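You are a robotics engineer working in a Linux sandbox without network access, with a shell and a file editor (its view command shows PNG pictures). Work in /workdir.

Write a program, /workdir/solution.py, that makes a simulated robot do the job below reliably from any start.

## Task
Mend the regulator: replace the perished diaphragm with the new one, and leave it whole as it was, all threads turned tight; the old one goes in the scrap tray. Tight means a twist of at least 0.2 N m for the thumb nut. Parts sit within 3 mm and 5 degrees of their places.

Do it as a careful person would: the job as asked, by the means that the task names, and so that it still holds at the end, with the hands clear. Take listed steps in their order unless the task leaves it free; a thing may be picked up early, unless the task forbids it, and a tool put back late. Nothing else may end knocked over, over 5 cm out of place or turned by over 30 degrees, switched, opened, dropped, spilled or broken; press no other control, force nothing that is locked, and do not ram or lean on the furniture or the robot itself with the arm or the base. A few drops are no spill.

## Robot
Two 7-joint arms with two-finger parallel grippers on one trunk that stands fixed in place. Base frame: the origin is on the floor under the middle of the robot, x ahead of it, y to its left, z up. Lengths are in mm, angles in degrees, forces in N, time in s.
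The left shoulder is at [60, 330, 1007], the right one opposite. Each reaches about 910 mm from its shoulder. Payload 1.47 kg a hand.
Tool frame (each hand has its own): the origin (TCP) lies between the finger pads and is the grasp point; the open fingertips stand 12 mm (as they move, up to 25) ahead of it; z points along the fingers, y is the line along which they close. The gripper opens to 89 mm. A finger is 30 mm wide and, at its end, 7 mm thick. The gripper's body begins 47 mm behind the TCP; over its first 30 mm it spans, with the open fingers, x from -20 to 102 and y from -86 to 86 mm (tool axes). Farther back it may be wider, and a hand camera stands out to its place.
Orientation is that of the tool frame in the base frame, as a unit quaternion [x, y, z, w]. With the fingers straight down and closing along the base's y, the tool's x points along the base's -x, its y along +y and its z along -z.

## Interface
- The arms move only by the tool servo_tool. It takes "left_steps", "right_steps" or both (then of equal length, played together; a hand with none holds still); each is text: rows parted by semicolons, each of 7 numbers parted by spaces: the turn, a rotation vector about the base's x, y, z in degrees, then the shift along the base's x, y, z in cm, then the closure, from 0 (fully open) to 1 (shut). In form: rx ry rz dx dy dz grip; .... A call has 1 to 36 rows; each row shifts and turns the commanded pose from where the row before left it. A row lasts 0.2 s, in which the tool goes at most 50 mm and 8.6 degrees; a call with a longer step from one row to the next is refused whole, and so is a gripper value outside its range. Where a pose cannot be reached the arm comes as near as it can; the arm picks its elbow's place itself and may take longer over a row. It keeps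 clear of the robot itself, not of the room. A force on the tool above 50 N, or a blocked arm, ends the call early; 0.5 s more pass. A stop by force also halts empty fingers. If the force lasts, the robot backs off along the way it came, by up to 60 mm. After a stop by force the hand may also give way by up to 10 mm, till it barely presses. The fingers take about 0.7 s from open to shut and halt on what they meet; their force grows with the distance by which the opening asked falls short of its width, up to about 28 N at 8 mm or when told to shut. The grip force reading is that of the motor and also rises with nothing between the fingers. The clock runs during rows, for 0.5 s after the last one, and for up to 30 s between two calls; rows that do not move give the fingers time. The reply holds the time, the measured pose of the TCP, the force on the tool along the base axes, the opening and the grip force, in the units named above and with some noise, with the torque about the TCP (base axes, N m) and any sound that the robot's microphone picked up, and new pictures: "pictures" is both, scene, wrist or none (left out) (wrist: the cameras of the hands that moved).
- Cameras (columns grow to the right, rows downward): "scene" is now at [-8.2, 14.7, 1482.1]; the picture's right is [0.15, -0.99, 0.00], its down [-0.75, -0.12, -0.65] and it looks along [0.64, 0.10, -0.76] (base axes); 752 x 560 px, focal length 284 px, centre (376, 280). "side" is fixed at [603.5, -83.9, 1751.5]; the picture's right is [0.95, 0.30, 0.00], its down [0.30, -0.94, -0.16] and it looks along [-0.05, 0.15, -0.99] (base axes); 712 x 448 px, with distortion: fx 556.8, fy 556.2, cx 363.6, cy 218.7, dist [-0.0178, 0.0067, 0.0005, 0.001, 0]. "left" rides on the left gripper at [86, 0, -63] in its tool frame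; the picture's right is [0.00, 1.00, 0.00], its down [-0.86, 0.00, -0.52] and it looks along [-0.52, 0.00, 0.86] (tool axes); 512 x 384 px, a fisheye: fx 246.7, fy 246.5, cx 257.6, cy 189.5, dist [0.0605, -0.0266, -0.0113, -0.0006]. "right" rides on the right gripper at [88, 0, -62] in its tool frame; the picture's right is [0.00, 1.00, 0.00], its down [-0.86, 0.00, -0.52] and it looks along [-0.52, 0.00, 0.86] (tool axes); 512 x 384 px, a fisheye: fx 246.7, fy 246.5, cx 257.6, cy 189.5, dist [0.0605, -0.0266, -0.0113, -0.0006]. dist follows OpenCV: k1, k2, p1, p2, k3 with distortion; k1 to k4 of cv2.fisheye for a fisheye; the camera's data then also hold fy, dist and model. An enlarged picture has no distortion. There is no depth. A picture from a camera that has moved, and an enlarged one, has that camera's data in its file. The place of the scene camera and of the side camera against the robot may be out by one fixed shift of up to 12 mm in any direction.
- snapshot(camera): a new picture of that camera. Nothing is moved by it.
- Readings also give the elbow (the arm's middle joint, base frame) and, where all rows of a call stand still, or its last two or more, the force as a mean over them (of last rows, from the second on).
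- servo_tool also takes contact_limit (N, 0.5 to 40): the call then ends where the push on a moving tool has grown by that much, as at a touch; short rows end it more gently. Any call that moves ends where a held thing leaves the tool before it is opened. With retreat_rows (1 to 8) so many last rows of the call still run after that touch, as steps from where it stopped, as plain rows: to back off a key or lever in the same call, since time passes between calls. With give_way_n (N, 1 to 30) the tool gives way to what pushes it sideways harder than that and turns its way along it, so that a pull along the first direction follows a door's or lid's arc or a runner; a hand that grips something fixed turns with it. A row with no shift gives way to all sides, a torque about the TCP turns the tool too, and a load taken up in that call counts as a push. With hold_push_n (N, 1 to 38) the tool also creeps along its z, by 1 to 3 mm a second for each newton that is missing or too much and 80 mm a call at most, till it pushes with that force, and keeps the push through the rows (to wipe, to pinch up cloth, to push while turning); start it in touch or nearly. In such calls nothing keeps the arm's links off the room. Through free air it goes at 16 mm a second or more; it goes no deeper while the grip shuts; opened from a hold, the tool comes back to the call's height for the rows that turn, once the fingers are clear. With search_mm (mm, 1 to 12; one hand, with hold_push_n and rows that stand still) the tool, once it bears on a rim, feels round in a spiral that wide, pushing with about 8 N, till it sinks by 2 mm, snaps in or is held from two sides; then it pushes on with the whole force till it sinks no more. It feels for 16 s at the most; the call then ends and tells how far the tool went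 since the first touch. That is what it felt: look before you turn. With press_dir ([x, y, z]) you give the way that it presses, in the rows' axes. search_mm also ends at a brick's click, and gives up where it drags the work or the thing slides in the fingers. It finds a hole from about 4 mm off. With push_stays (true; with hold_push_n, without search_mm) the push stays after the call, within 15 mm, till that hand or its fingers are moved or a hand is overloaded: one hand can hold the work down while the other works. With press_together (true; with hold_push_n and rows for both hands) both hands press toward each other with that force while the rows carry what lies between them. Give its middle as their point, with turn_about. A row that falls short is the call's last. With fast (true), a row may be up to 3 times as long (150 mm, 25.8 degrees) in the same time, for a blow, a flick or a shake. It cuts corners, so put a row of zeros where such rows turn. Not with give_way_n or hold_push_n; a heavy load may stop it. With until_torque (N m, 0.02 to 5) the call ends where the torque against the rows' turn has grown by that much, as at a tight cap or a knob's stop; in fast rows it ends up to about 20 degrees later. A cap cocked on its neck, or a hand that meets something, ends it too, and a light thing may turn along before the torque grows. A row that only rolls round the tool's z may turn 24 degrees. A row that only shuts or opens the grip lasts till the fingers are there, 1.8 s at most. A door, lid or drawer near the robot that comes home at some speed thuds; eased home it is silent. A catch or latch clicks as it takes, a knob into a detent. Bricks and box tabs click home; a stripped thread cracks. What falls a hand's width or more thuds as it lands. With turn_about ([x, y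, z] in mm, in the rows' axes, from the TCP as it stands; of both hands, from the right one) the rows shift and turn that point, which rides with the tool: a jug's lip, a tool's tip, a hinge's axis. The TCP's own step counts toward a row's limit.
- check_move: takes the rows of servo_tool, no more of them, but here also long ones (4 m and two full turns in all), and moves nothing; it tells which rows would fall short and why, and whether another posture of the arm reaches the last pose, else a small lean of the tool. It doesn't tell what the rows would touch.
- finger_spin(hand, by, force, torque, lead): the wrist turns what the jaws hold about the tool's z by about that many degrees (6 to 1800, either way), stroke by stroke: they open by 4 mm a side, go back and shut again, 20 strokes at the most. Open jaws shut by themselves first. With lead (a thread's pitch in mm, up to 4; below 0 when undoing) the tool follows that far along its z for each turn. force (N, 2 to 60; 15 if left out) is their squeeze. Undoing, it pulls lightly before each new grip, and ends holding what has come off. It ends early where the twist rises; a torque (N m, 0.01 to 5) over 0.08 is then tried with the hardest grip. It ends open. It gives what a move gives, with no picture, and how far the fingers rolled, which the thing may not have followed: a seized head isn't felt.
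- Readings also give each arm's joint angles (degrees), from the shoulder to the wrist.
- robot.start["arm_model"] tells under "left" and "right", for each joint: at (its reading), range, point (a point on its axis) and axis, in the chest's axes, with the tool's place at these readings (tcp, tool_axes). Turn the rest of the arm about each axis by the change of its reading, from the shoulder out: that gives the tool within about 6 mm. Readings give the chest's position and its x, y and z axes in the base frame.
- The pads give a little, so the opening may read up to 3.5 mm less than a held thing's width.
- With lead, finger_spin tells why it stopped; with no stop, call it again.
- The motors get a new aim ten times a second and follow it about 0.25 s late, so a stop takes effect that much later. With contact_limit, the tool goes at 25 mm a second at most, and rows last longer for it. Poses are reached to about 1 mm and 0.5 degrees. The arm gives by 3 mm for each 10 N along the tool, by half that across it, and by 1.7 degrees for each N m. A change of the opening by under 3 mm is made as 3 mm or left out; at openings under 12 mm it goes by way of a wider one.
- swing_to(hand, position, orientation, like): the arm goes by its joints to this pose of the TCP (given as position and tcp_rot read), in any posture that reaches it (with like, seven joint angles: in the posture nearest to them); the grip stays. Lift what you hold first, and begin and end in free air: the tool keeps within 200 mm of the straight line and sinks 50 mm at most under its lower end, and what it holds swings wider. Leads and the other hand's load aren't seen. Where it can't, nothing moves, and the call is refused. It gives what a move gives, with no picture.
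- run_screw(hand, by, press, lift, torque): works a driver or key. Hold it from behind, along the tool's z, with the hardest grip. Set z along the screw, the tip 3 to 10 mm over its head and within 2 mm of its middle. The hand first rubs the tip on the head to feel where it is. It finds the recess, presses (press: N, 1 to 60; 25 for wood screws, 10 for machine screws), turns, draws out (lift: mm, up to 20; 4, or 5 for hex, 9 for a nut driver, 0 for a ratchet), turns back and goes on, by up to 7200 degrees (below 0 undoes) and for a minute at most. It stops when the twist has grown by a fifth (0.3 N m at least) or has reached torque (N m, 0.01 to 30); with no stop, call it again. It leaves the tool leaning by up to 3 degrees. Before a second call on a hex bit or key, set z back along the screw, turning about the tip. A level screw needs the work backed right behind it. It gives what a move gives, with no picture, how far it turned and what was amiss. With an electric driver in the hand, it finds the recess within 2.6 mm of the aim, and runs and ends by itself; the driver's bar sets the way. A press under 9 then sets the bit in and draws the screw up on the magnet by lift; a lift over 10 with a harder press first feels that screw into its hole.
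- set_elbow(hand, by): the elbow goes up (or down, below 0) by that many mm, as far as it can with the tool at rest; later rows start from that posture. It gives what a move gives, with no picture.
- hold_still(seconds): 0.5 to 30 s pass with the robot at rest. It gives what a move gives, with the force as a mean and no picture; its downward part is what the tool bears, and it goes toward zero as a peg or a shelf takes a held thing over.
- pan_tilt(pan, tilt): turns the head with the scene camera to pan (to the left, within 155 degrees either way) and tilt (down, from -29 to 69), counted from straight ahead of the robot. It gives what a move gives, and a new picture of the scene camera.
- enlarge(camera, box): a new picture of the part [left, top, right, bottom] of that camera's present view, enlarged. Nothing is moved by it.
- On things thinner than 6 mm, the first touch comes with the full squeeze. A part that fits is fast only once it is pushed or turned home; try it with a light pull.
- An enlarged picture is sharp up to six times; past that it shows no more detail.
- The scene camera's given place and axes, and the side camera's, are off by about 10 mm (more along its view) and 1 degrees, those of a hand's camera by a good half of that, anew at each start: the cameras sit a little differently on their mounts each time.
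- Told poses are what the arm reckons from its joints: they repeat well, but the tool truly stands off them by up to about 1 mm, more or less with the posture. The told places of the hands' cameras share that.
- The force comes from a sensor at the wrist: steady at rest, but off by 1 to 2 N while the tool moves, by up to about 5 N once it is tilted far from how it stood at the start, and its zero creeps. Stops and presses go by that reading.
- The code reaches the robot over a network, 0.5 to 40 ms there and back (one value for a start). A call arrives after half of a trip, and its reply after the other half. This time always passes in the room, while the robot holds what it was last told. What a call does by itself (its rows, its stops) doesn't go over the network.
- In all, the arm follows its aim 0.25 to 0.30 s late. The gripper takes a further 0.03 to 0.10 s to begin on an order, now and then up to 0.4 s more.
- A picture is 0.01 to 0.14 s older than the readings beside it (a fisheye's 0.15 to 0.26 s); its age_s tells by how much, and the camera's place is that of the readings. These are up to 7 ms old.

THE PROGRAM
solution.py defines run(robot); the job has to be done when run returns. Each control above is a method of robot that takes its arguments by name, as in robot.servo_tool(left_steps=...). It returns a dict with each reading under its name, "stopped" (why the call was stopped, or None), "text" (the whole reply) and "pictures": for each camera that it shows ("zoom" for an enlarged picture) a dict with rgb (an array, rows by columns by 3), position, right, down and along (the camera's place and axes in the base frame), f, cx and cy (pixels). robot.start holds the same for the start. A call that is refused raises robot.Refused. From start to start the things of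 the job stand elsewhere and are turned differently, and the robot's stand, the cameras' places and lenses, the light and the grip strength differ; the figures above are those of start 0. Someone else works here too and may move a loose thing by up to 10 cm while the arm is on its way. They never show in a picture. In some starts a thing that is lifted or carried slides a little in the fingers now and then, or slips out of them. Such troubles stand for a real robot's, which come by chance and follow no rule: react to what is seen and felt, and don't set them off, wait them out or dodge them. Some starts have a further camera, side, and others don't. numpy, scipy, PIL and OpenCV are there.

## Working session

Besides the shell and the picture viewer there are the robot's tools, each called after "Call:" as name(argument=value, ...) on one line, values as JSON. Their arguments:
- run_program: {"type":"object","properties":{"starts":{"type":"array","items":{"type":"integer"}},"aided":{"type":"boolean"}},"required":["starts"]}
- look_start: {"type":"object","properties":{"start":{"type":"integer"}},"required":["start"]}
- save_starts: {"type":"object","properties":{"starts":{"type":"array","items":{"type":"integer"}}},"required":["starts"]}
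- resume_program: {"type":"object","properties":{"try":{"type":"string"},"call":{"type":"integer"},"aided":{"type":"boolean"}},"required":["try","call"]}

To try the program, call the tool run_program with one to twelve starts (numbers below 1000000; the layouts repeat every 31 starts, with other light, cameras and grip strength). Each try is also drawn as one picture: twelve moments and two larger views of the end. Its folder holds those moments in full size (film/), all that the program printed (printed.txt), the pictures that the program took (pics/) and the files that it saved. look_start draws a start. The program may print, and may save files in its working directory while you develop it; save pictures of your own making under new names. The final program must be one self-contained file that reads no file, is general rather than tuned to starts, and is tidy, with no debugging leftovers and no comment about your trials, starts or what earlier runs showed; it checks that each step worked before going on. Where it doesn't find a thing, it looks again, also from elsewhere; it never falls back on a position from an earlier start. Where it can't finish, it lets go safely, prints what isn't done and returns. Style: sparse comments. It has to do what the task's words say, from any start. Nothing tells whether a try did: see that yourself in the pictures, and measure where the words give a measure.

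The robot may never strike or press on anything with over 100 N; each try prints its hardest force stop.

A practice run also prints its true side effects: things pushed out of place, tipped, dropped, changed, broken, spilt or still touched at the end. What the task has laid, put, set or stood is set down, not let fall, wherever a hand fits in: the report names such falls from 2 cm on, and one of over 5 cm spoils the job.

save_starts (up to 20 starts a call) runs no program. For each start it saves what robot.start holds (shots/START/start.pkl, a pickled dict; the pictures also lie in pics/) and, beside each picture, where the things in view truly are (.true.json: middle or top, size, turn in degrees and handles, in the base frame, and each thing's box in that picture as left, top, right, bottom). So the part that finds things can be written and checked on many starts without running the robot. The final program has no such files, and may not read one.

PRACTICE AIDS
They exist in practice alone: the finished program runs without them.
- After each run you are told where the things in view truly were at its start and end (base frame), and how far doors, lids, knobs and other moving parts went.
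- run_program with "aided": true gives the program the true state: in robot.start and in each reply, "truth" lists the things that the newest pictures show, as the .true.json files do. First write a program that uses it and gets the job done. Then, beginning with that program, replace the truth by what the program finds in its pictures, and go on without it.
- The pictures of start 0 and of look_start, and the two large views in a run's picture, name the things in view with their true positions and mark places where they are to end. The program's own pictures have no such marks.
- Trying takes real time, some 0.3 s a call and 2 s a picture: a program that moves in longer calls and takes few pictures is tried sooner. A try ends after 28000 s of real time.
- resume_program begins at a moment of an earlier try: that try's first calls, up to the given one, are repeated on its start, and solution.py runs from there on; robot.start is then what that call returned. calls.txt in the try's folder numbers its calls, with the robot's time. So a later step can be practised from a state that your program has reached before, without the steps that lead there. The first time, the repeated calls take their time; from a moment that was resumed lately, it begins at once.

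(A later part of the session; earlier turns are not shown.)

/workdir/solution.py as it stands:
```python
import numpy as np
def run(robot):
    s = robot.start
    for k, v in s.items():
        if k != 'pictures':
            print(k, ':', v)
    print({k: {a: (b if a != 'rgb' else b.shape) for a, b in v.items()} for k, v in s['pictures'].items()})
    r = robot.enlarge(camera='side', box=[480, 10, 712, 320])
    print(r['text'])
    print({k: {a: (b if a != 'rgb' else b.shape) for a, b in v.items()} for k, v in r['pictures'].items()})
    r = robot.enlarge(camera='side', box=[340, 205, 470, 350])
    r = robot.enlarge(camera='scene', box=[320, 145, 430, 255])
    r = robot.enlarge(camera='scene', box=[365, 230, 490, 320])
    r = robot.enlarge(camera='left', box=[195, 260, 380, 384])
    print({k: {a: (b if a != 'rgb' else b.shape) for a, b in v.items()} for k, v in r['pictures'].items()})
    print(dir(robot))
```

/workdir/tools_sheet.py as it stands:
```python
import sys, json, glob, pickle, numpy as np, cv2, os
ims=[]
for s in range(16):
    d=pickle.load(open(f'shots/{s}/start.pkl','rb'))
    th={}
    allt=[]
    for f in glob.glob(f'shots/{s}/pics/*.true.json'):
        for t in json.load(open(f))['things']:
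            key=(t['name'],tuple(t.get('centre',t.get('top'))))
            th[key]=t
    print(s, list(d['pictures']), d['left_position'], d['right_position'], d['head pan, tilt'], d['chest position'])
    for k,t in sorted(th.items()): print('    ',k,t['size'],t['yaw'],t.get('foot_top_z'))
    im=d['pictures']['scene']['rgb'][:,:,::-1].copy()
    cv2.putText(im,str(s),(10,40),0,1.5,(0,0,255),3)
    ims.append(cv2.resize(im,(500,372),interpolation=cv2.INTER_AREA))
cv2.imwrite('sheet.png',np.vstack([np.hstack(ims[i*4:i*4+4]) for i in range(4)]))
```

View /workdir/sheet.png

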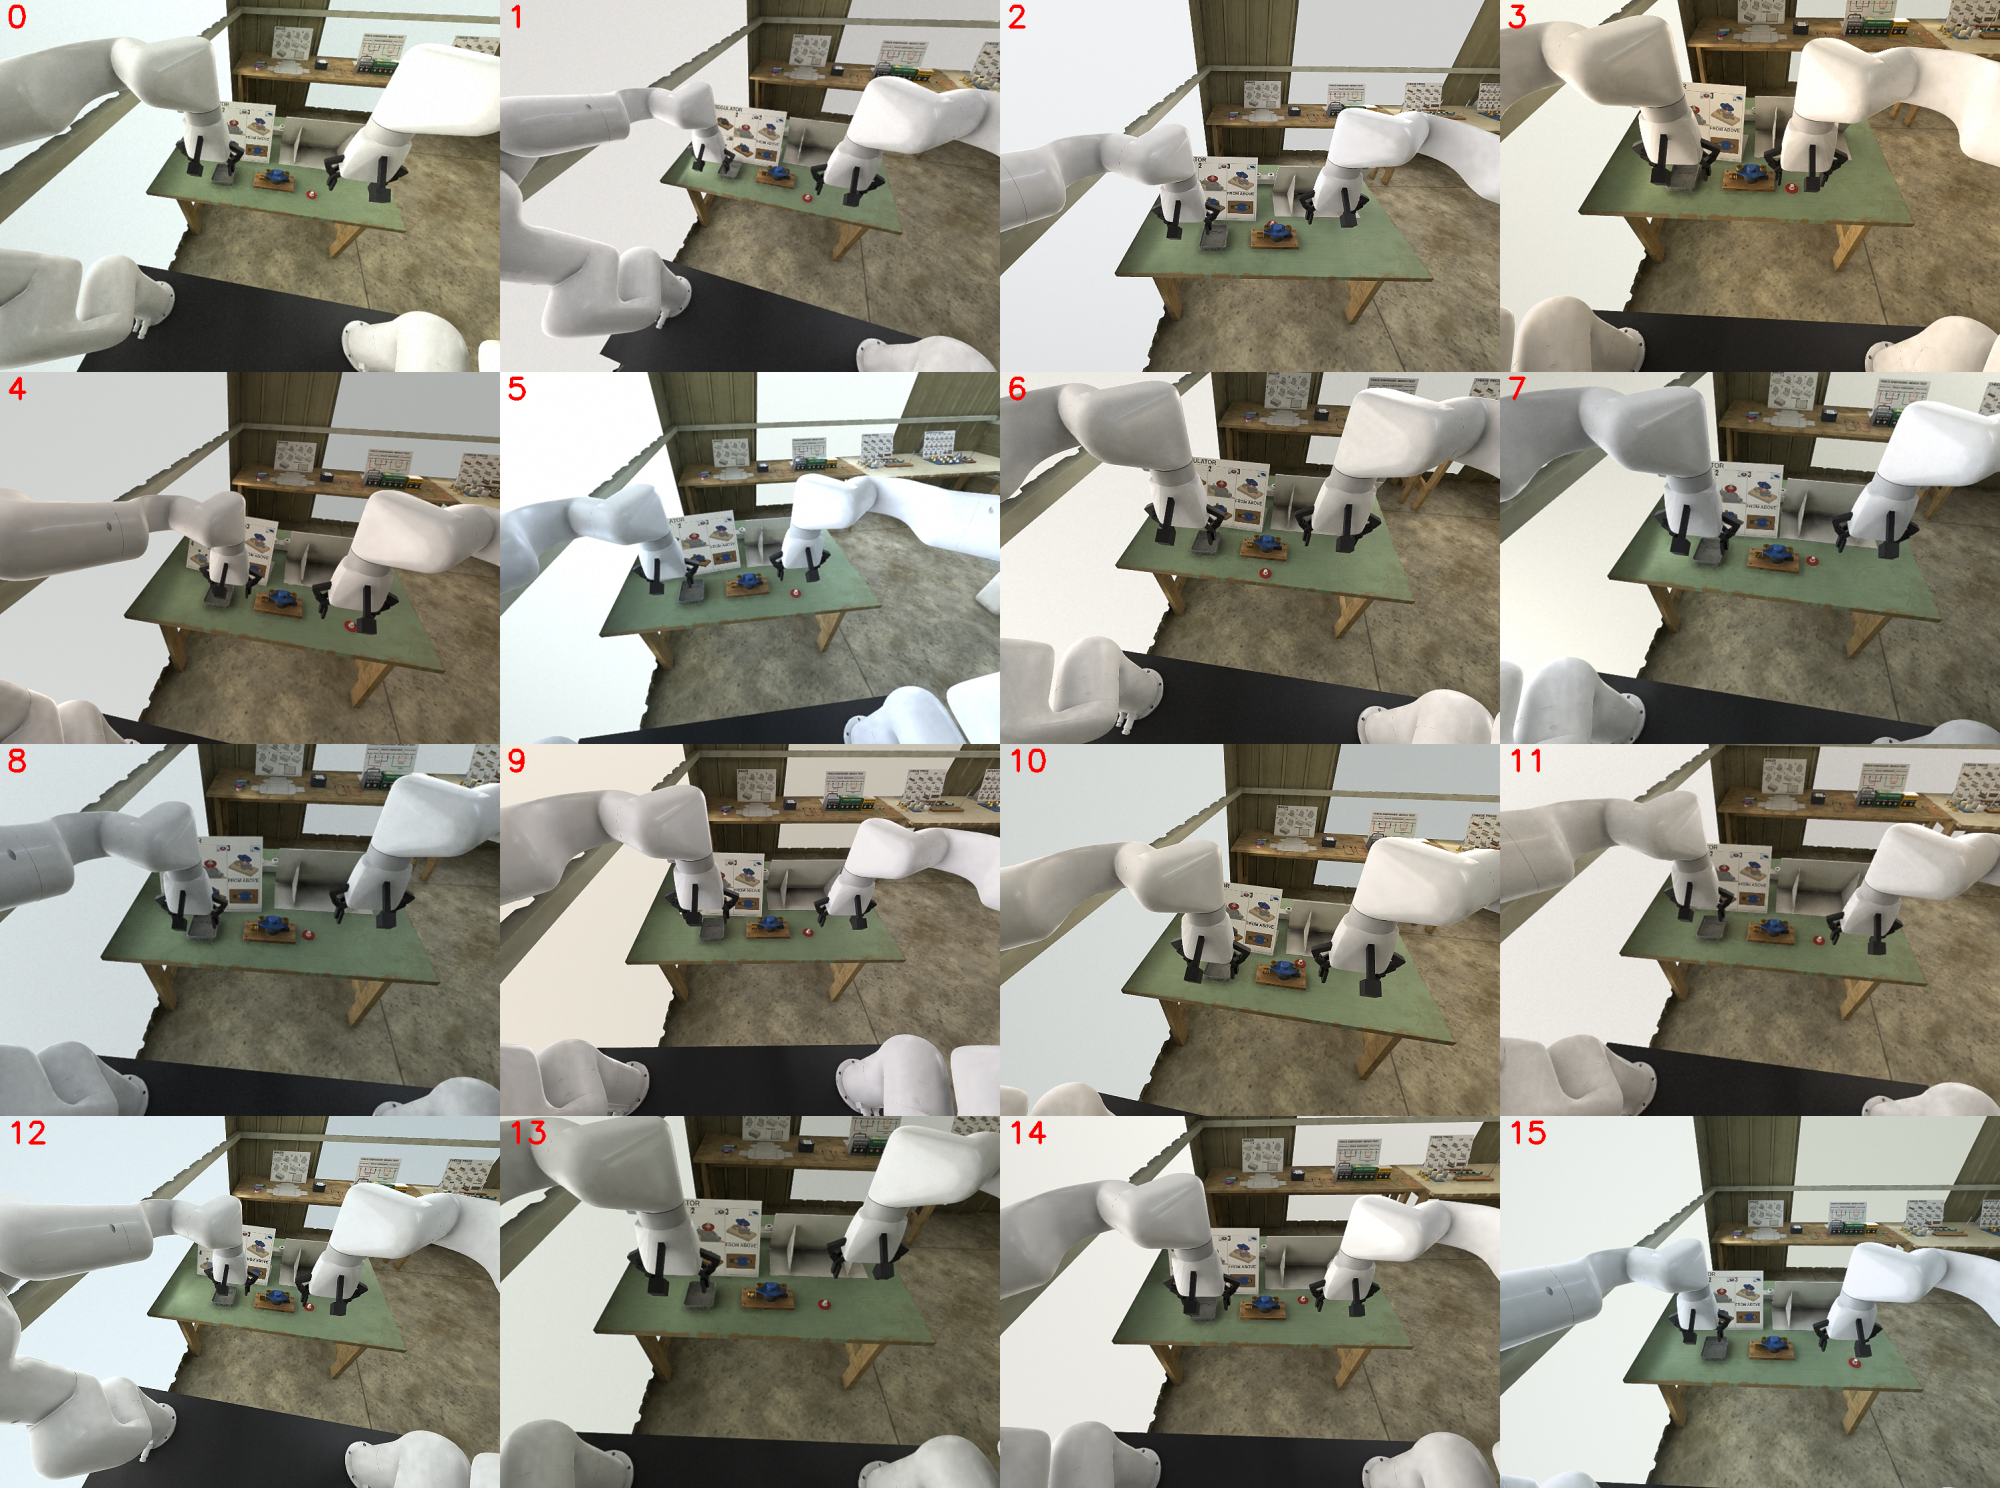

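```bash
mkdir -p /workdir/dev; cd /workdir; mv tools_sheet.py dev/; cat > dev/base.py <<'EOF'
import math, pickle
import cv2
import numpy as np
from scipy.spatial.transform import Rotation as Rot

DOWN = Rot.from_quat([0, 1, 0, 0])
def upright(yaw):
    return Rot.from_euler('z', yaw, degrees=True) * DOWN

class Arm:
    def __init__(self, robot, side):
        self.robot, self.side = robot, side
        self.grip = 0.0
        self.read(robot.start)
    def read(self, r):
        s = self.side
        self.last = r
        self.p = np.array(r[s + '_position'], float)
        self.R = Rot.from_quat(r[s + '_tcp_rot'])
        self.f = np.array(r[s + '_force'], float)
        self.t = np.array(r[s + '_wrist_torque'], float)
        self.w = r[s + '_width']
        self.q = np.array(r[s + '_joint angles'])
        return r
    def yaw(self):
        x = self.R.apply([-1, 0, 0])
        return math.degrees(math.atan2(x[1], x[0]))
    def rows(self, rows, **kw):
        txt = '; '.join(' '.join('%.4f' % v for v in r) for r in rows)
        return self.read(getattr(self.robot, 'servo_tool')(**{self.side + '_steps': txt}, **kw))
    def move(self, p=None, R=None, grip=None, step=30., turn=7., rest=1, **kw):
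        if grip is not None: self.grip = grip
        d = np.zeros(3) if p is None else np.asarray(p, float) - self.p
        rv = np.zeros(3) if R is None else (R * self.R.inv()).as_rotvec(degrees=True)
        n = max(1, math.ceil(np.linalg.norm(d) / step), math.ceil(np.linalg.norm(rv) / turn))
        rows = [[*(rv / n), *(d / n / 10), self.grip]] * n + [[0] * 6 + [self.grip]] * rest
        while rows:
            r = self.rows(rows[:36], **kw); rows = rows[36:]
            if r['stopped']: break
        return r
    def jaws(self, width):
        self.grip = float(np.clip(1 - width / 89., 0, 1))
        return self.rows([[0] * 6 + [self.grip]])
    def say(self, tag=''):
        print(tag, 't=%.1f' % self.last['time'], 'p', self.p.round(1), 'yaw %.1f' % self.yaw(), 'tilt', np.degrees(self.R.apply([0,0,1])[:2]).round(2), 'f', self.f, 'tq', self.t, 'w', self.w, self.last[self.side + '_finger_force'], 'q', self.q, self.last['stopped'])
def extra(r):
    keys = ('time', 'left_', 'right_', 'chest', 'head')
    return ' | '.join(l for l in r['text'].split('\n') if not l.startswith(keys))
def truth(r, name):
    return [t for t in r.get('truth', []) if t['name'] == name]
EOF
cat > dev/e1.py <<'EOF'
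def run(robot):
    a = Arm(robot, 'right')
    C = np.array([655., -20, 0])
    a.move([560, -250, 900], upright(0)); a.say('moved')
    a.move([560, -250, 900], upright(0)); a.say('again')
    a.move([540, -300, 800], upright(0)); a.say('low')
    for w in (89, 60, 40, 26, 12, 0):
        a.jaws(w); a.say('jaws %d' % w)
        a.move([540, -300, 775]); a.say()
        r = a.move([540, -300, 740], step=2, contact_limit=3); a.say('touch'); print(extra(r))
        a.move(); a.say('rest')
        a.move([540, -300, 790])
    a.jaws(40)
    a.move([560, -250, 900], upright(0))
    r = robot.enlarge(camera='scene', box=[400, 180, 600, 330])
    a.move([655, -64, 900], upright(-90)); a.say('over')
    r = a.move([655, -64, 870], upright(-90), pictures='both'); a.say('over')
    r = robot.enlarge(camera='right', box=[156, 70, 356, 270])
    r = robot.enlarge(camera='scene', box=[350, 170, 550, 320])
    r = robot.enlarge(camera='side', box=[280, 150, 520, 400])
    r = robot.snapshot(camera='right')
    print(r['text'], list(r))
EOF
cat dev/base.py dev/e1.py > solution.py
```

```text
(no output)
```

Call:
run_program(starts=[0], aided=true)

```text
start 0: the program ran to its end; ended at 49 s after 42 calls; force stops 0; side effects: none; picture: runs/003_start0/film.png
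truly, at the start (base frame, mm): new diaphragm middle [608.0, -197.0, 751.0], turned -146.0 degrees; regulator cover middle [655.0, -20.0, 814.0], turned -90.0 degrees; thumb nut middle [655.0, 24.0, 816.0], turned -90.0 degrees; thumb nut middle [655.0, -64.0, 816.0], turned -90.0 degrees; scrap top [655.0, 250.0, 744.0], turned -90.0 degrees
truly, at the end (base frame, mm): new diaphragm middle [608.0, -197.0, 751.0], turned -146.0 degrees; regulator cover middle [655.0, -20.0, 814.0], turned -90.0 degrees; thumb nut middle [655.0, 24.0, 816.0], turned -90.0 degrees; thumb nut middle [655.0, -64.0, 816.0], turned -90.0 degrees; scrap top [655.0, 250.0, 744.0], turned -90.0 degrees; milk bar leaflet middle [896.0, -235.0, 873.0], turned 90.0 degrees; scrap tray middle [655.0, 250.0, 754.0], turned -90.0 degrees; regulator leaflet middle [884.0, 242.0, 873.0], turned -89.0 degrees

jaws 12 t=31.2 p [ 540.2 -300.4  790.3] yaw 0.0 tilt [0. 0.] f [0.2 0.4 0.1] tq [-0.05  0.02  0.  ] w 12.1 0.0 q [  -8.    18.6   11.6  125.8   -6.2   36.  -172. ] None
 t=32.1 p [ 540.6 -299.4  774.7] yaw 0.0 tilt [0. 0.] f [ 0.2  0.  -0.1] tq [0.   0.03 0.  ] w 12.1 0.1 q [  -7.7   20.7   11.2  125.9   -7.    33.9 -171.3] None
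touch t=34.1 p [ 540.2 -299.3  765. ] yaw -0.1 tilt [0. 0.] f [ 0.  -0.3  0.4] tq [0.01 0.   0.  ] w 12.1 0.2 q [  -7.5   22.    11.   126.    -7.6   32.5 -170.9] stopped in row 7 (right hand): the force on the tool changed by as much as was asked; the commanded pose now lies on the row's line, as far along as the tool got
right joints allow a turn about the tool's z of: [360.0, -40.0] | stopped in row 7 (right hand): the force on the tool changed by as much as was asked; the commanded pose now lies on the row's line, as far along as the tool got
rest t=35.0 p [ 540.2 -299.2  765. ] yaw 0.0 tilt [0. 0.] f [ 0.  -0.2  0.1] tq [0.02 0.   0.  ] w 12.1 0.1 q [  -7.5   22.    11.   126.1   -7.6   32.5 -170.9] None
jaws 0 t=36.9 p [ 540.1 -300.4  790.2] yaw 0.0 tilt [0.   0.11] f [ 0.1  0.  -0.1] tq [-0.01  0.    0.01] w 0.0 23.0 q [  -8.4   18.6   11.9  125.9   -6.4   36.  -171.9] None
 t=37.8 p [ 539.8 -300.   774.7] yaw 0.0 tilt [0. 0.] f [0.3 0.1 0. ] tq [-0.02  0.04  0.  ] w 0.0 22.5 q [  -8.1   20.6   11.6  126.1   -7.2   33.8 -171.2] None
touch t=39.8 p [ 539.8 -299.9  764.2] yaw -0.1 tilt [0.   0.11] f [0.3 0.2 0.2] tq [-0.03  0.04  0.  ] w 0.0 22.9 q [  -8.    22.1   11.3  126.1   -7.9   32.3 -170.7] stopped in row 7 (right hand): the force on the tool changed by as much as was asked; the commanded pose now lies on the row's line, as far along as the tool got
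right joints allow a turn about the tool's z of: [360.0, -40.0] | stopped in row 7 (right hand): the force on the tool changed by as much as was asked; the commanded pose now lies on the row's line, as far along as the tool got
rest t=40.8 p [ 539.7 -299.9  764.2] yaw -0.1 tilt [0. 0.] f [0.3 0.2 0.1] tq [-0.02  0.04  0.  ] w 0.0 22.1 q [  -8.    22.1   11.3  126.2   -7.9   32.3 -170.7] None
over t=48.0 p [655.  -64.4 900. ] yaw -89.8 tilt [-0.32  0.32] f [ 0.4  0.1 -0.2] tq [-0.02  0.06  0.  ] w 40.0 0.0 q [ 19.8  40.2   6.4  70.9  -4.   69.2 -64.1] None
over t=49.1 p [655.4 -63.9 870.3] yaw -89.9 tilt [0.16 0.  ] f [ 0.2  0.2 -0.1] tq [-0.05  0.03  0.  ] w 40.0 0.0 q [ 19.9  41.3   6.2  74.1  -4.6  64.6 -63.5] None
taken ['stopped', 'text', 'taken', 'truth', 'pictures']
```

```bash
cd /workdir; grep -E "^(moved|again|low|touch|rest|jaws)" runs/003_start0/printed.txt | cut -c1-150; ls runs/003_start0/pics; ls runs
```

```text
moved t=3.0 p [ 560.  -249.5  900. ] yaw 0.0 tilt [-0.11  0.  ] f [0.1 0.  0.3] tq [0.   0.01 0.  ] w 88.7 0.1 q [  32.1   12.1  -24.3  114.7    6.1  
again t=4.0 p [ 559.8 -250.3  900.2] yaw 0.0 tilt [0. 0.] f [0.  0.1 0.2] tq [-0.02  0.    0.  ] w 88.7 0.1 q [  32.1   12.   -24.3  114.8    6.1   54
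low t=5.5 p [ 540.5 -299.   801. ] yaw 0.0 tilt [0. 0.] f [0.1 0.2 0. ] tq [-0.03  0.01  0.  ] w 88.7 0.2 q [   0.4   16.9    3.4  125.5   -1.6   37.6
jaws 89 t=6.2 p [ 540.6 -298.9  801.1] yaw 0.0 tilt [0. 0.] f [ 0.1  0.3 -0.1] tq [-0.04  0.01  0.  ] w 88.7 0.0 q [   0.4   16.9    3.3  125.5   -1.5
touch t=10.5 p [ 539.8 -300.7  752. ] yaw 0.0 tilt [0. 0.] f [0.2 0.2 0.3] tq [-0.03  0.01  0.  ] w 88.7 0.4 q [  -5.7   23.7    9.   126.1   -7.    3
rest t=11.4 p [ 539.7 -300.7  752. ] yaw 0.0 tilt [0. 0.] f [0.  0.2 0. ] tq [-0.04 -0.01  0.  ] w 88.7 0.1 q [  -5.7   23.7    8.9  126.1   -7.    30
jaws 60 t=13.5 p [ 540.2 -299.8  790.2] yaw 0.0 tilt [0. 0.] f [ 0.1  0.2 -0.1] tq [-0.04  0.01  0.  ] w 60.0 0.1 q [  -6.7   18.5   10.3  125.9   -5.
touch t=16.8 p [ 540.4 -300.1  760.9] yaw 0.0 tilt [0. 0.] f [-0.1  0.4  0. ] tq [-0.06 -0.02  0.  ] w 60.0 0.0 q [  -6.4   22.6    9.7  126.    -7.  
rest t=17.8 p [ 540.3 -300.1  760.9] yaw 0.0 tilt [0. 0.] f [ 0.   0.3 -0.1] tq [-0.05 -0.01  0.  ] w 60.0 0.0 q [  -6.4   22.5    9.7  126.    -7.   
jaws 40 t=19.7 p [ 539.2 -299.6  790.1] yaw 0.0 tilt [0. 0.] f [0.4 0.1 0.1] tq [-0.01  0.06  0.  ] w 40.0 0.0 q [  -7.2   18.4   10.8  126.    -5.7  
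touch t=22.7 p [ 540.8 -300.5  764. ] yaw 0.0 tilt [0. 0.] f [0.2 0.1 0.2] tq [0.   0.01 0.  ] w 40.0 0.1 q [  -6.9   22.2   10.2  125.9   -7.1   32.4
rest t=23.6 p [ 540.7 -300.5  764. ] yaw 0.0 tilt [0. 0.] f [0.2 0.  0.1] tq [-0.01  0.02  0.  ] w 40.0 0.0 q [  -6.9   22.2   10.2  126.    -7.1   32
jaws 26 t=25.5 p [ 539.3 -299.5  790.2] yaw 0.0 tilt [0. 0.] f [0.1 0.2 0.1] tq [-0.04  0.01  0.01] w 26.0 0.1 q [  -7.6   18.4   11.2  126.    -5.9  
touch t=28.4 p [ 539.9 -300.1  764.9] yaw 0.0 tilt [0. 0.] f [0.2 0.1 0.3] tq [-0.02  0.02  0.  ] w 26.0 0.1 q [  -7.3   22.    10.6  126.1   -7.3   3
rest t=29.3 p [ 539.8 -300.1  764.9] yaw 0.0 tilt [0. 0.] f [0.2 0.1 0.1] tq [-0.01  0.02  0.  ] w 26.0 0.1 q [  -7.3   22.    10.6  126.1   -7.3   32
jaws 12 t=31.2 p [ 540.2 -300.4  790.3] yaw 0.0 tilt [0. 0.] f [0.2 0.4 0.1] tq [-0.05  0.02  0.  ] w 12.1 0.0 q [  -8.    18.6   11.6  125.8   -6.2  
touch t=34.1 p [ 540.2 -299.3  765. ] yaw -0.1 tilt [0. 0.] f [ 0.  -0.3  0.4] tq [0.01 0.   0.  ] w 12.1 0.2 q [  -7.5   22.    11.   126.    -7.6   
rest t=35.0 p [ 540.2 -299.2  765. ] yaw 0.0 tilt [0. 0.] f [ 0.  -0.2  0.1] tq [0.02 0.   0.  ] w 12.1 0.1 q [  -7.5   22.    11.   126.1   -7.6   32
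jaws 0 t=36.9 p [ 540.1 -300.4  790.2] yaw 0.0 tilt [0.   0.11] f [ 0.1  0.  -0.1] tq [-0.01  0.    0.01] w 0.0 23.0 q [  -8.4   18.6   11.9  125.9   
touch t=39.8 p [ 539.8 -299.9  764.2] yaw -0.1 tilt [0.   0.11] f [0.3 0.2 0.2] tq [-0.03  0.04  0.  ] w 0.0 22.9 q [  -8.    22.1   11.3  126.1   -7.
rest t=40.8 p [ 539.7 -299.9  764.2] yaw -0.1 tilt [0. 0.] f [0.3 0.2 0.1] tq [-0.02  0.04  0.  ] w 0.0 22.1 q [  -8.    22.1   11.3  126.2   -7.9   3
000_left.json
000_left.png
000_right.json
000_right.png
000_scene.json
000_scene.png
000_side.json
000_side.png
043_zoom.json
043_zoom.png
046_right.json
046_right.png
046_scene.json
046_scene.png
047_zoom.json
047_zoom.png
048_zoom.json
048_zoom.png
049_zoom.json
049_zoom.png
050_right.json
050_right.png
001_start0
003_start0
```

View /workdir/runs/003_start0/pics/046_right.png

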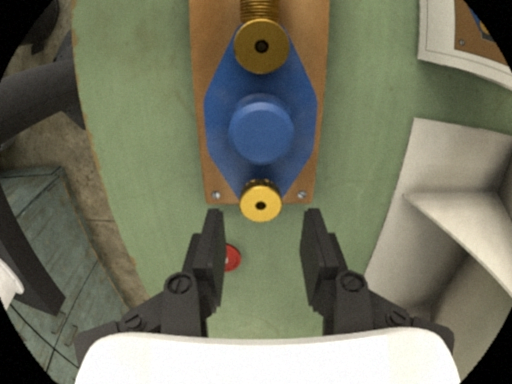

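View /workdir/runs/003_start0/pics/047_zoom.png

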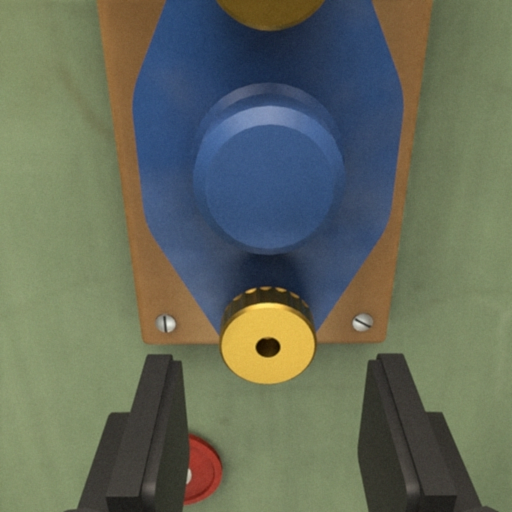

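View /workdir/runs/003_start0/pics/048_zoom.png

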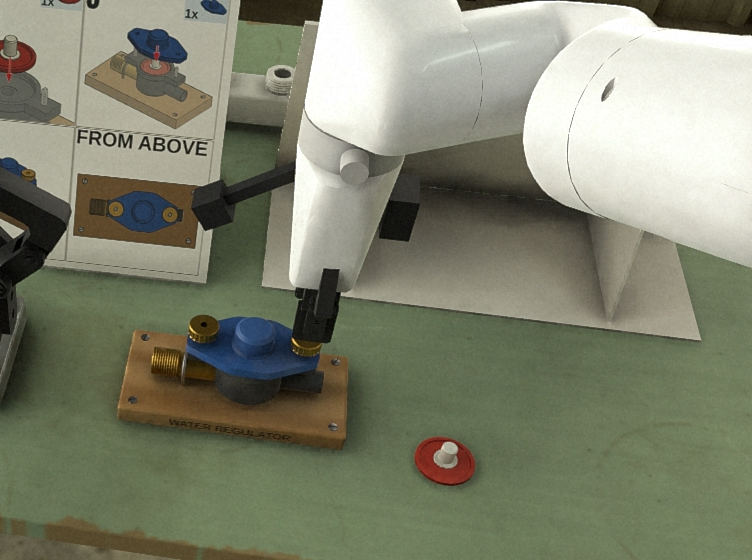

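View /workdir/runs/003_start0/film.png

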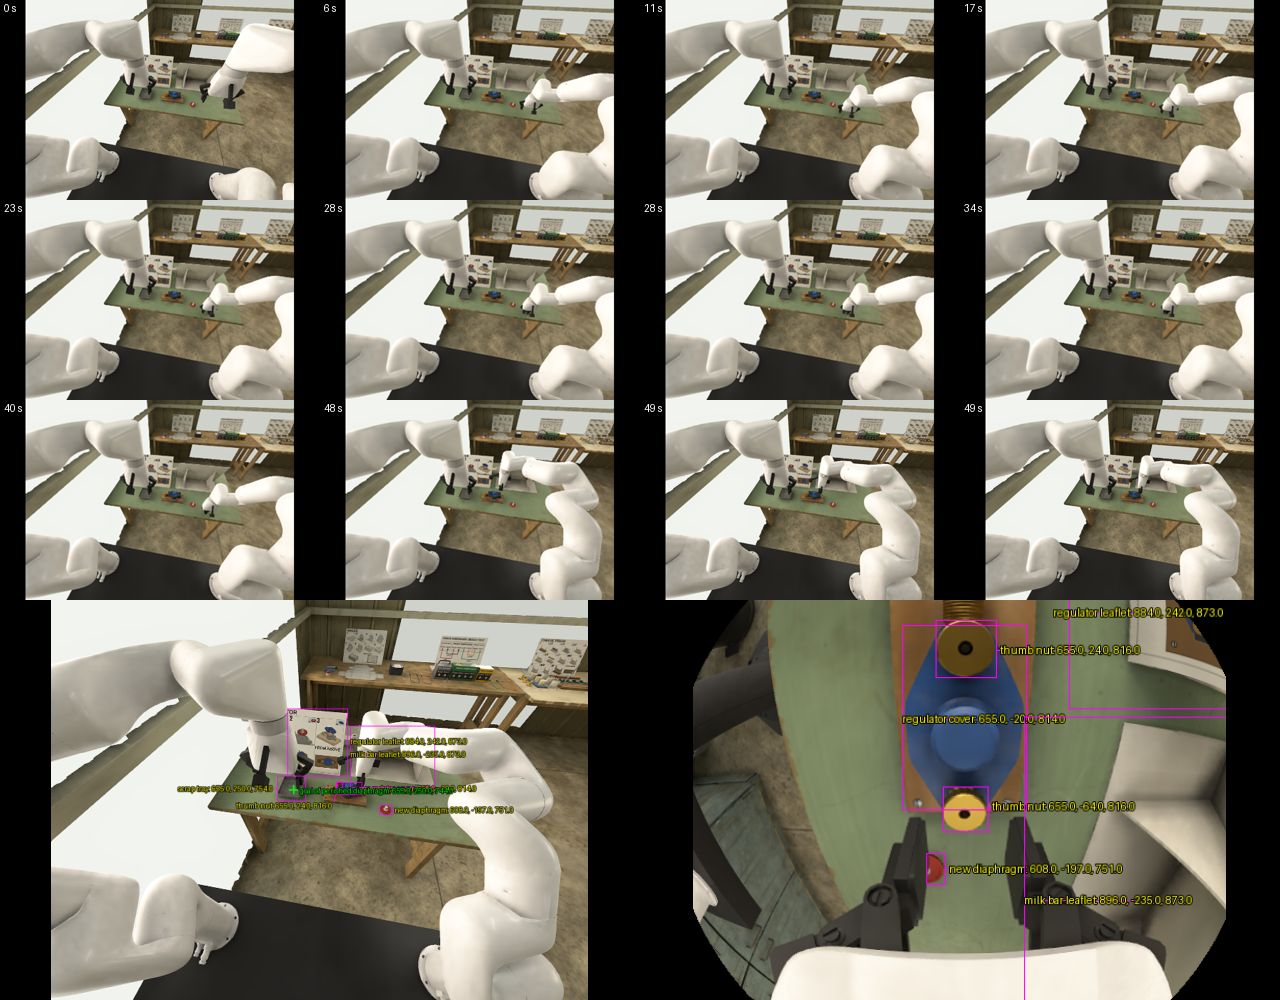

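```bash
cd /workdir; cat > dev/base.py <<'EOF'
import math, pickle
import cv2
import numpy as np
from scipy.spatial.transform import Rotation as Rot

DOWN = Rot.from_quat([0, 1, 0, 0])
def upright(yaw):
    return Rot.from_euler('z', yaw, degrees=True) * DOWN

class Arm:
    def __init__(self, robot, side, grip=0.0):
        self.robot, self.side = robot, side
        self.grip = grip
        self.read(robot.start)
        self.sync()
    def sync(self):
        self.cp, self.cR = self.p.copy(), self.R
    def read(self, r):
        s = self.side
        self.last = r
        self.p = np.array(r[s + '_position'], float)
        self.R = Rot.from_quat(r[s + '_tcp_rot'])
        self.f = np.array(r[s + '_force'], float)
        self.t = np.array(r[s + '_wrist_torque'], float)
        self.w = r[s + '_width']
        self.q = np.array(r[s + '_joint angles'])
        return r
    def yaw(self):
        x = self.R.apply([-1, 0, 0])
        return math.degrees(math.atan2(x[1], x[0]))
    def rows(self, rows, **kw):
        txt = '; '.join(' '.join('%.4f' % v for v in r) for r in rows)
        r = self.read(getattr(self.robot, 'servo_tool')(**{self.side + '_steps': txt}, **kw))
        for row in rows:
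            self.cp = self.cp + 10 * np.array(row[3:6]); self.cR = Rot.from_rotvec(row[:3], degrees=True) * self.cR
        if r['stopped'] or 'hold_push_n' in kw or 'give_way_n' in kw: self.sync()
        return r
    def move(self, p=None, R=None, grip=None, step=30., turn=7., rest=1, **kw):
        if grip is not None: self.grip = grip
        d = np.zeros(3) if p is None else np.asarray(p, float) - self.cp
        rv = np.zeros(3) if R is None else (R * self.cR.inv()).as_rotvec(degrees=True)
        n = max(1, math.ceil(np.linalg.norm(d) / step), math.ceil(np.linalg.norm(rv) / turn))
        rows = [[*(rv / n), *(d / n / 10), self.grip]] * n + [[0] * 6 + [self.grip]] * rest
        while rows:
            r = self.rows(rows[:36], **kw); rows = rows[36:]
            if r['stopped']: break
        return r
    def settle(self, p, R, n=3):
        for i in range(n):
            e = np.asarray(p) - self.p; rv = (R * self.R.inv()).as_rotvec(degrees=True)
            if np.linalg.norm(e) < 0.2 and np.linalg.norm(rv) < 0.2: break
            self.rows([[*rv, *(e / 10), self.grip]])
            self.cp, self.cR = np.asarray(p, float), R
            self.say('   settle')
    def jaws(self, width):
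        self.grip = float(np.clip(1 - width / 89., 0, 1))
        return self.rows([[0] * 6 + [self.grip]])
    def say(self, tag=''):
        print(tag, 't=%.1f' % self.last['time'], 'p', self.p.round(1), 'yaw %.1f' % self.yaw(), 'tilt', np.degrees(self.R.apply([0,0,1])[:2]).round(2), 'f', self.f, 'tq', self.t, 'w', self.w, self.last[self.side + '_finger_force'], 'q', self.q.round(0), extra(self.last))
    def spin(self, **kw):
        r = self.read(self.robot.finger_spin(hand=self.side, **kw)); self.sync()
        self.grip = float(np.clip(1 - self.w / 89., 0, 1))
        self.say('spin %s' % kw)
        return r
def extra(r):
    keys = ('time', 'left_', 'right_', 'chest', 'head', 'right joints', 'left joints')
    return ' | '.join(l for l in r['text'].split('\n') if not l.startswith(keys))
def truth(r, name):
    return [t for t in r.get('truth', []) if t['name'] == name]
def tell(robot, cam='right', names=('thumb nut',)):
    r = robot.snapshot(camera=cam)
    for t in r.get('truth', []):
        if any(n in t['name'] for n in names): print('    truth', t['name'], t.get('centre'), t['size'], t['yaw'], t.get('tilt'), t.get('foot_top_z'))
EOF
cat > dev/e2.py <<'EOF'
def run(robot):
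    a = Arm(robot, 'right')
    a.grip = 1 - 38 / 89
    a.move([600, -100, 950], upright(-90)); a.say('over')
    a.move([655, -64, 870], upright(-90)); a.say('over')
    a.settle([655, -64, 870], upright(-90))
    a.move([655, -64, 835.5], step=5, contact_limit=5); a.say('down')
    a.settle([655, -64, 835.5], upright(-90))
    robot.enlarge(camera='right', box=[156, 120, 356, 320])
    tell(robot)
    a.spin(by=-90, lead=-1, force=30)
    tell(robot)
    for i in range(6):
        r = a.spin(by=-360, lead=-1, force=20)
        tell(robot)
        robot.enlarge(camera='right', box=[156, 120, 356, 320])
        if a.w < 28: break
EOF
cat dev/base.py dev/e2.py > solution.py
```

```text
(no output)
```

Call:
run_program(starts=[0], aided=true)

```text
start 0: the program ran to its end; ended at 63 s after 16 calls; force stops 0; side effects: wr nut1 is still touched; wr cover is still touched; picture: runs/004_start0/film.png
truly, at the start (base frame, mm): new diaphragm middle [608.0, -197.0, 751.0], turned -146.0 degrees; regulator cover middle [655.0, -20.0, 814.0], turned -90.0 degrees; thumb nut middle [655.0, 24.0, 816.0], turned -90.0 degrees; thumb nut middle [655.0, -64.0, 816.0], turned -90.0 degrees; scrap top [655.0, 250.0, 744.0], turned -90.0 degrees
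truly, at the end (base frame, mm): new diaphragm middle [608.0, -197.0, 751.0], turned -146.0 degrees; regulator cover middle [654.0, -19.0, 814.0], turned -90.0 degrees; thumb nut middle [655.0, 24.0, 816.0], turned -89.0 degrees; thumb nut middle [655.0, -64.0, 816.0], turned -12.0 degrees; scrap top [655.0, 250.0, 744.0], turned -90.0 degrees; milk bar leaflet middle [896.0, -235.0, 873.0], turned 90.0 degrees; scrap tray middle [655.0, 250.0, 754.0], turned -90.0 degrees; regulator leaflet middle [884.0, 242.0, 873.0], turned -89.0 degrees
over t=3.4 p [600.1 -98.6 950.4] yaw -89.8 tilt [0.08 0.08] f [ 0.1  0.4 -0.1] tq [-0.04  0.01  0.01] w 38.1 0.2 q [ 53.  28. -38.  88.  18.  70. -78.] 
over t=4.9 p [654.7 -62.7 869.7] yaw -89.8 tilt [0. 0.] f [ 0.4 -0.1 -0.3] tq [ 0.02  0.06 -0.01] w 38.1 0.1 q [ 45.  46. -32.  73.  24.  68. -78.] 
   settle t=5.7 p [654.9 -65.  871.2] yaw -90.2 tilt [ 0.16 -0.  ] f [0.1 0.3 0.1] tq [-0.04  0.   -0.01] w 38.1 0.1 q [ 45.  45. -32.  73.  24.  68. -78.] 
   settle t=6.6 p [655.8 -63.1 870.2] yaw -89.8 tilt [0.08 0.08] f [0.3 0.  0.3] tq [0.   0.04 0.  ] w 38.1 0.1 q [ 45.  46. -32.  73.  24.  68. -78.] 
   settle t=7.5 p [655.1 -64.7 870. ] yaw -90.1 tilt [-0.32  0.  ] f [ 0.4  0.1 -0.2] tq [-0.02  0.04  0.  ] w 38.1 0.1 q [ 45.  46. -32.  73.  24.  68. -78.] 
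down t=9.7 p [654.4 -64.4 835.4] yaw -90.0 tilt [-0.16  0.  ] f [0.  0.4 0.3] tq [-0.06  0.    0.01] w 38.1 0.0 q [ 45.  48. -32.  75.  26.  64. -80.] 
   settle t=10.4 p [655.4 -64.4 835.4] yaw -90.0 tilt [-0.16  0.  ] f [0.2 0.3 0.4] tq [-0.05  0.03  0.  ] w 38.1 0.1 q [ 45.  48. -32.  75.  26.  64. -80.] 
   settle t=11.2 p [655.1 -63.  835.3] yaw -90.0 tilt [-0.16  0.  ] f [0.3 0.3 0.1] tq [-0.04  0.04  0.  ] w 38.1 0.1 q [ 45.  48. -32.  75.  26.  64. -79.] 
   settle t=11.9 p [654.6 -64.4 835.2] yaw -90.0 tilt [0.32 0.  ] f [0.2 0.2 0. ] tq [-0.04  0.02  0.  ] w 38.1 0.1 q [ 46.  48. -32.  76.  26.  64. -80.] 
    truth thumb nut [655.0, 24.0, 816.0] [26.0, 25.0, 16.0] -90.0 0 [808.0, 824.0]
    truth thumb nut [655.0, -64.0, 816.0] [26.0, 25.0, 16.0] -90.0 0 [808.0, 824.0]
spin {'by': -90, 'lead': -1, 'force': 30} t=19.5 p [654.8 -68.2 833.8] yaw -0.2 tilt [ 0.23 -0.34] f [ 0.9 -3.  -1.4] tq [-0.11  0.01 -0.02] w 37.2 0.1 q [  21.   43.    4.   77.   -4.   60. -154.] fingers rolled: -90.0 | strokes: 2
    truth thumb nut [655.0, 24.0, 816.0] [26.0, 25.0, 16.0] -90.0 0 [808.0, 824.0]
    truth thumb nut [655.0, -64.0, 816.0] [26.0, 25.0, 16.0] 0.0 0 [808.0, 824.0]
spin {'by': -360, 'lead': -1, 'force': 20} t=62.8 p [661.4 -61.  835.1] yaw 25.1 tilt [-1.28  1.01] f [0.3 0.1 0.1] tq [-0.04  0.1  -0.42] w 24.8 27.6 q [ -14.   73.   77.   68.  -67.   85. -154.] fingers rolled: -2.0 | strokes: 3 | stopped: the arm has no room for the strokes
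    truth thumb nut [655.0, 24.0, 816.0] [26.0, 25.0, 16.0] -89.0 0 [808.0, 824.0]
    truth thumb nut [655.0, -64.0, 816.0] [26.0, 25.0, 16.0] -12.0 0 [808.0, 824.0]
```

```bash
cd /workdir; cat > dev/e3.py <<'EOF'
def run(robot):
    a = Arm(robot, 'right')
    a.grip = 1 - 38 / 89
    a.move([600, -100, 950], upright(-90)); a.say('over')
    a.move([655, -64, 870], upright(-90)); a.say('over')
    def err(tag):
        print(tag, 'cmd', a.cp.round(2), 'err', (a.p - a.cp).round(2), 'rot', (a.R * a.cR.inv()).as_rotvec(degrees=True).round(2), a.q, a.last['time'])
    for i in range(3):
        a.rows([[0] * 6 + [a.grip]]); err('zero')
    a.read(robot.hold_still(seconds=2)); err('hold')
    for d in (0.02, 0.1, 0.1, 0.1, 0.1, 0.1, 0.1, 0.1, 0.1, 0.1, 0.1, -0.1, -0.1, -0.1, -0.1, -0.1, -0.1):
        a.rows([[0, 0, 0, 0, d / 10, 0, a.grip]]); err('y %.2f' % d)
    for d in (0.3, 0.3, 0.3, 0.3, -0.3, -0.3, -0.3, -0.3):
        a.rows([[0, 0, 0, d / 10, 0, 0, a.grip]]); err('x %.2f' % d)
    for d in (2, -2, 2, -2, 2, -2, 10, -10, 10, -10):
        a.rows([[0, 0, 0, 0, 0, d / 10, a.grip]]); err('z %.2f' % d)
    for d in (1, -1, 1, -1):
        a.rows([[0, 0, d * 22.5, 0, 0, 0, a.grip]] * 2); err('yaw %.2f' % d)
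    for d in (-1, 1, -1, 1):
        a.rows([[0, 0, d * 22.5, 0, 0, 0, a.grip]] * 2); err('yaw %.2f' % d)
EOF
cat dev/base.py dev/e3.py > solution.py
```

```text
(no output)
```

Call:
run_program(starts=[0], aided=true)

```text
start 0: the program ran to its end; ended at 43 s after 49 calls; force stops 0; side effects: none; picture: runs/005_start0/film.png
truly, at the start (base frame, mm): new diaphragm middle [608.0, -197.0, 751.0], turned -146.0 degrees; regulator cover middle [655.0, -20.0, 814.0], turned -90.0 degrees; thumb nut middle [655.0, 24.0, 816.0], turned -90.0 degrees; thumb nut middle [655.0, -64.0, 816.0], turned -90.0 degrees; scrap top [655.0, 250.0, 744.0], turned -90.0 degrees
truly, at the end (base frame, mm): new diaphragm middle [608.0, -197.0, 751.0], turned -146.0 degrees; regulator cover middle [655.0, -20.0, 814.0], turned -90.0 degrees; thumb nut middle [655.0, 24.0, 816.0], turned -90.0 degrees; thumb nut middle [655.0, -64.0, 816.0], turned -90.0 degrees; scrap top [655.0, 250.0, 744.0], turned -90.0 degrees; milk bar leaflet middle [896.0, -235.0, 873.0], turned 90.0 degrees; scrap tray middle [655.0, 250.0, 754.0], turned -90.0 degrees; regulator leaflet middle [884.0, 242.0, 873.0], turned -89.0 degrees
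-32.1  72.7  24.2  68.2 -78.4] 27.6
x -0.30 cmd [655.   -63.58 870.  ] err [0.3  0.18 0.6 ] rot [-0.08  0.08  0.16] [ 44.9  45.8 -32.1  72.6  24.2  68.3 -78.4] 28.3
z 2.00 cmd [655.   -63.58 872.  ] err [0.1  1.48 1.  ] rot [0.   0.16 0.16] [ 44.9  45.7 -32.1  72.4  24.1  68.6 -78.3] 29.1
z -2.00 cmd [655.   -63.58 870.  ] err [0.2  0.28 0.8 ] rot [-0.08  0.08  0.16] [ 44.8  45.8 -32.   72.6  24.2  68.3 -78.4] 29.8
z 2.00 cmd [655.   -63.58 872.  ] err [0.4  0.48 1.  ] rot [0.   0.16 0.16] [ 44.8  45.7 -32.1  72.5  24.1  68.5 -78.4] 30.5
z -2.00 cmd [655.   -63.58 870.  ] err [0.4  0.38 0.6 ] rot [-0.08  0.08  0.16] [ 44.8  45.8 -32.   72.6  24.1  68.3 -78.4] 31.3
z 2.00 cmd [655.   -63.58 872.  ] err [0.2  0.28 1.2 ] rot [0.   0.16 0.16] [ 44.8  45.6 -32.   72.5  24.   68.5 -78.3] 32.0
z -2.00 cmd [655.   -63.58 870.  ] err [0.   1.48 0.9 ] rot [-0.08  0.08  0.16] [ 44.8  45.8 -31.9  72.5  24.1  68.3 -78.3] 32.8
z 10.00 cmd [655.   -63.58 880.  ] err [-0.4   0.78  0.2 ] rot [-0.08  0.08  0.16] [ 44.7  45.2 -32.   72.   23.6  69.4 -78. ] 33.5
z -10.00 cmd [655.   -63.58 870.  ] err [0.3  0.78 0.8 ] rot [0.   0.16 0.16] [ 44.6  45.7 -31.6  72.6  23.8  68.2 -78.2] 34.3
z 10.00 cmd [655.   -63.58 880.  ] err [-0.4   0.98  0.8 ] rot [0.   0.16 0.16] [ 45.7  45.5 -33.6  72.   24.9  69.7 -78.6] 35.0
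z -10.00 cmd [655.   -63.58 870.  ] err [0.3  0.98 1.3 ] rot [-0.08  0.08  0.16] [ 45.5  46.2 -33.2  72.4  25.   68.6 -78.8] 35.8
yaw 1.00 cmd [655.   -63.58 870.  ] err [0.4  0.28 0.3 ] rot [-0.15 -0.06  0.33] [  41.    44.2  -25.7   73.1   19.1   66.9 -121.1] 36.7
yaw -1.00 cmd [655.   -63.58 870.  ] err [0.4  0.88 1.1 ] rot [ 0.    0.   -0.16] [ 44.6  45.7 -31.7  72.6  23.9  68.2 -77.8] 37.6
yaw 1.00 cmd [655.   -63.58 870.  ] err [-0.4   1.38  0.9 ] rot [-0.11  0.04  0.33] [  41.1   44.2  -25.7   72.9   19.    67.2 -120.9] 38.6
yaw -1.00 cmd [655.   -63.58 870.  ] err [0.   1.08 0.5 ] rot [ 0.    0.16 -0.16] [ 44.6  45.8 -31.7  72.5  23.9  68.3 -77.8] 39.5
yaw -1.00 cmd [655.   -63.58 870.  ] err [0.5  0.68 0.4 ] rot [0.11 0.04 0.03] [ 49.6  48.5 -40.6  72.2  31.3  70.1 -36.7] 40.6
yaw 1.00 cmd [655.   -63.58 870.  ] err [0.5  0.88 0.9 ] rot [0.16 0.   0.4 ] [ 45.5  46.2 -33.2  72.5  25.2  68.4 -79.1] 41.5
yaw -1.00 cmd [655.   -63.58 870.  ] err [0.6  0.08 0.6 ] rot [0.11 0.04 0.03] [ 49.8  48.6 -41.   72.3  31.7  70.2 -36.9] 42.5
yaw 1.00 cmd [655.   -63.58 870.  ] err [ 0.5  -0.02  0.7 ] rot [-0.08  0.08  0.49] [ 44.4  45.7 -31.5  72.6  23.8  68.2 -78.6] 43.4
```

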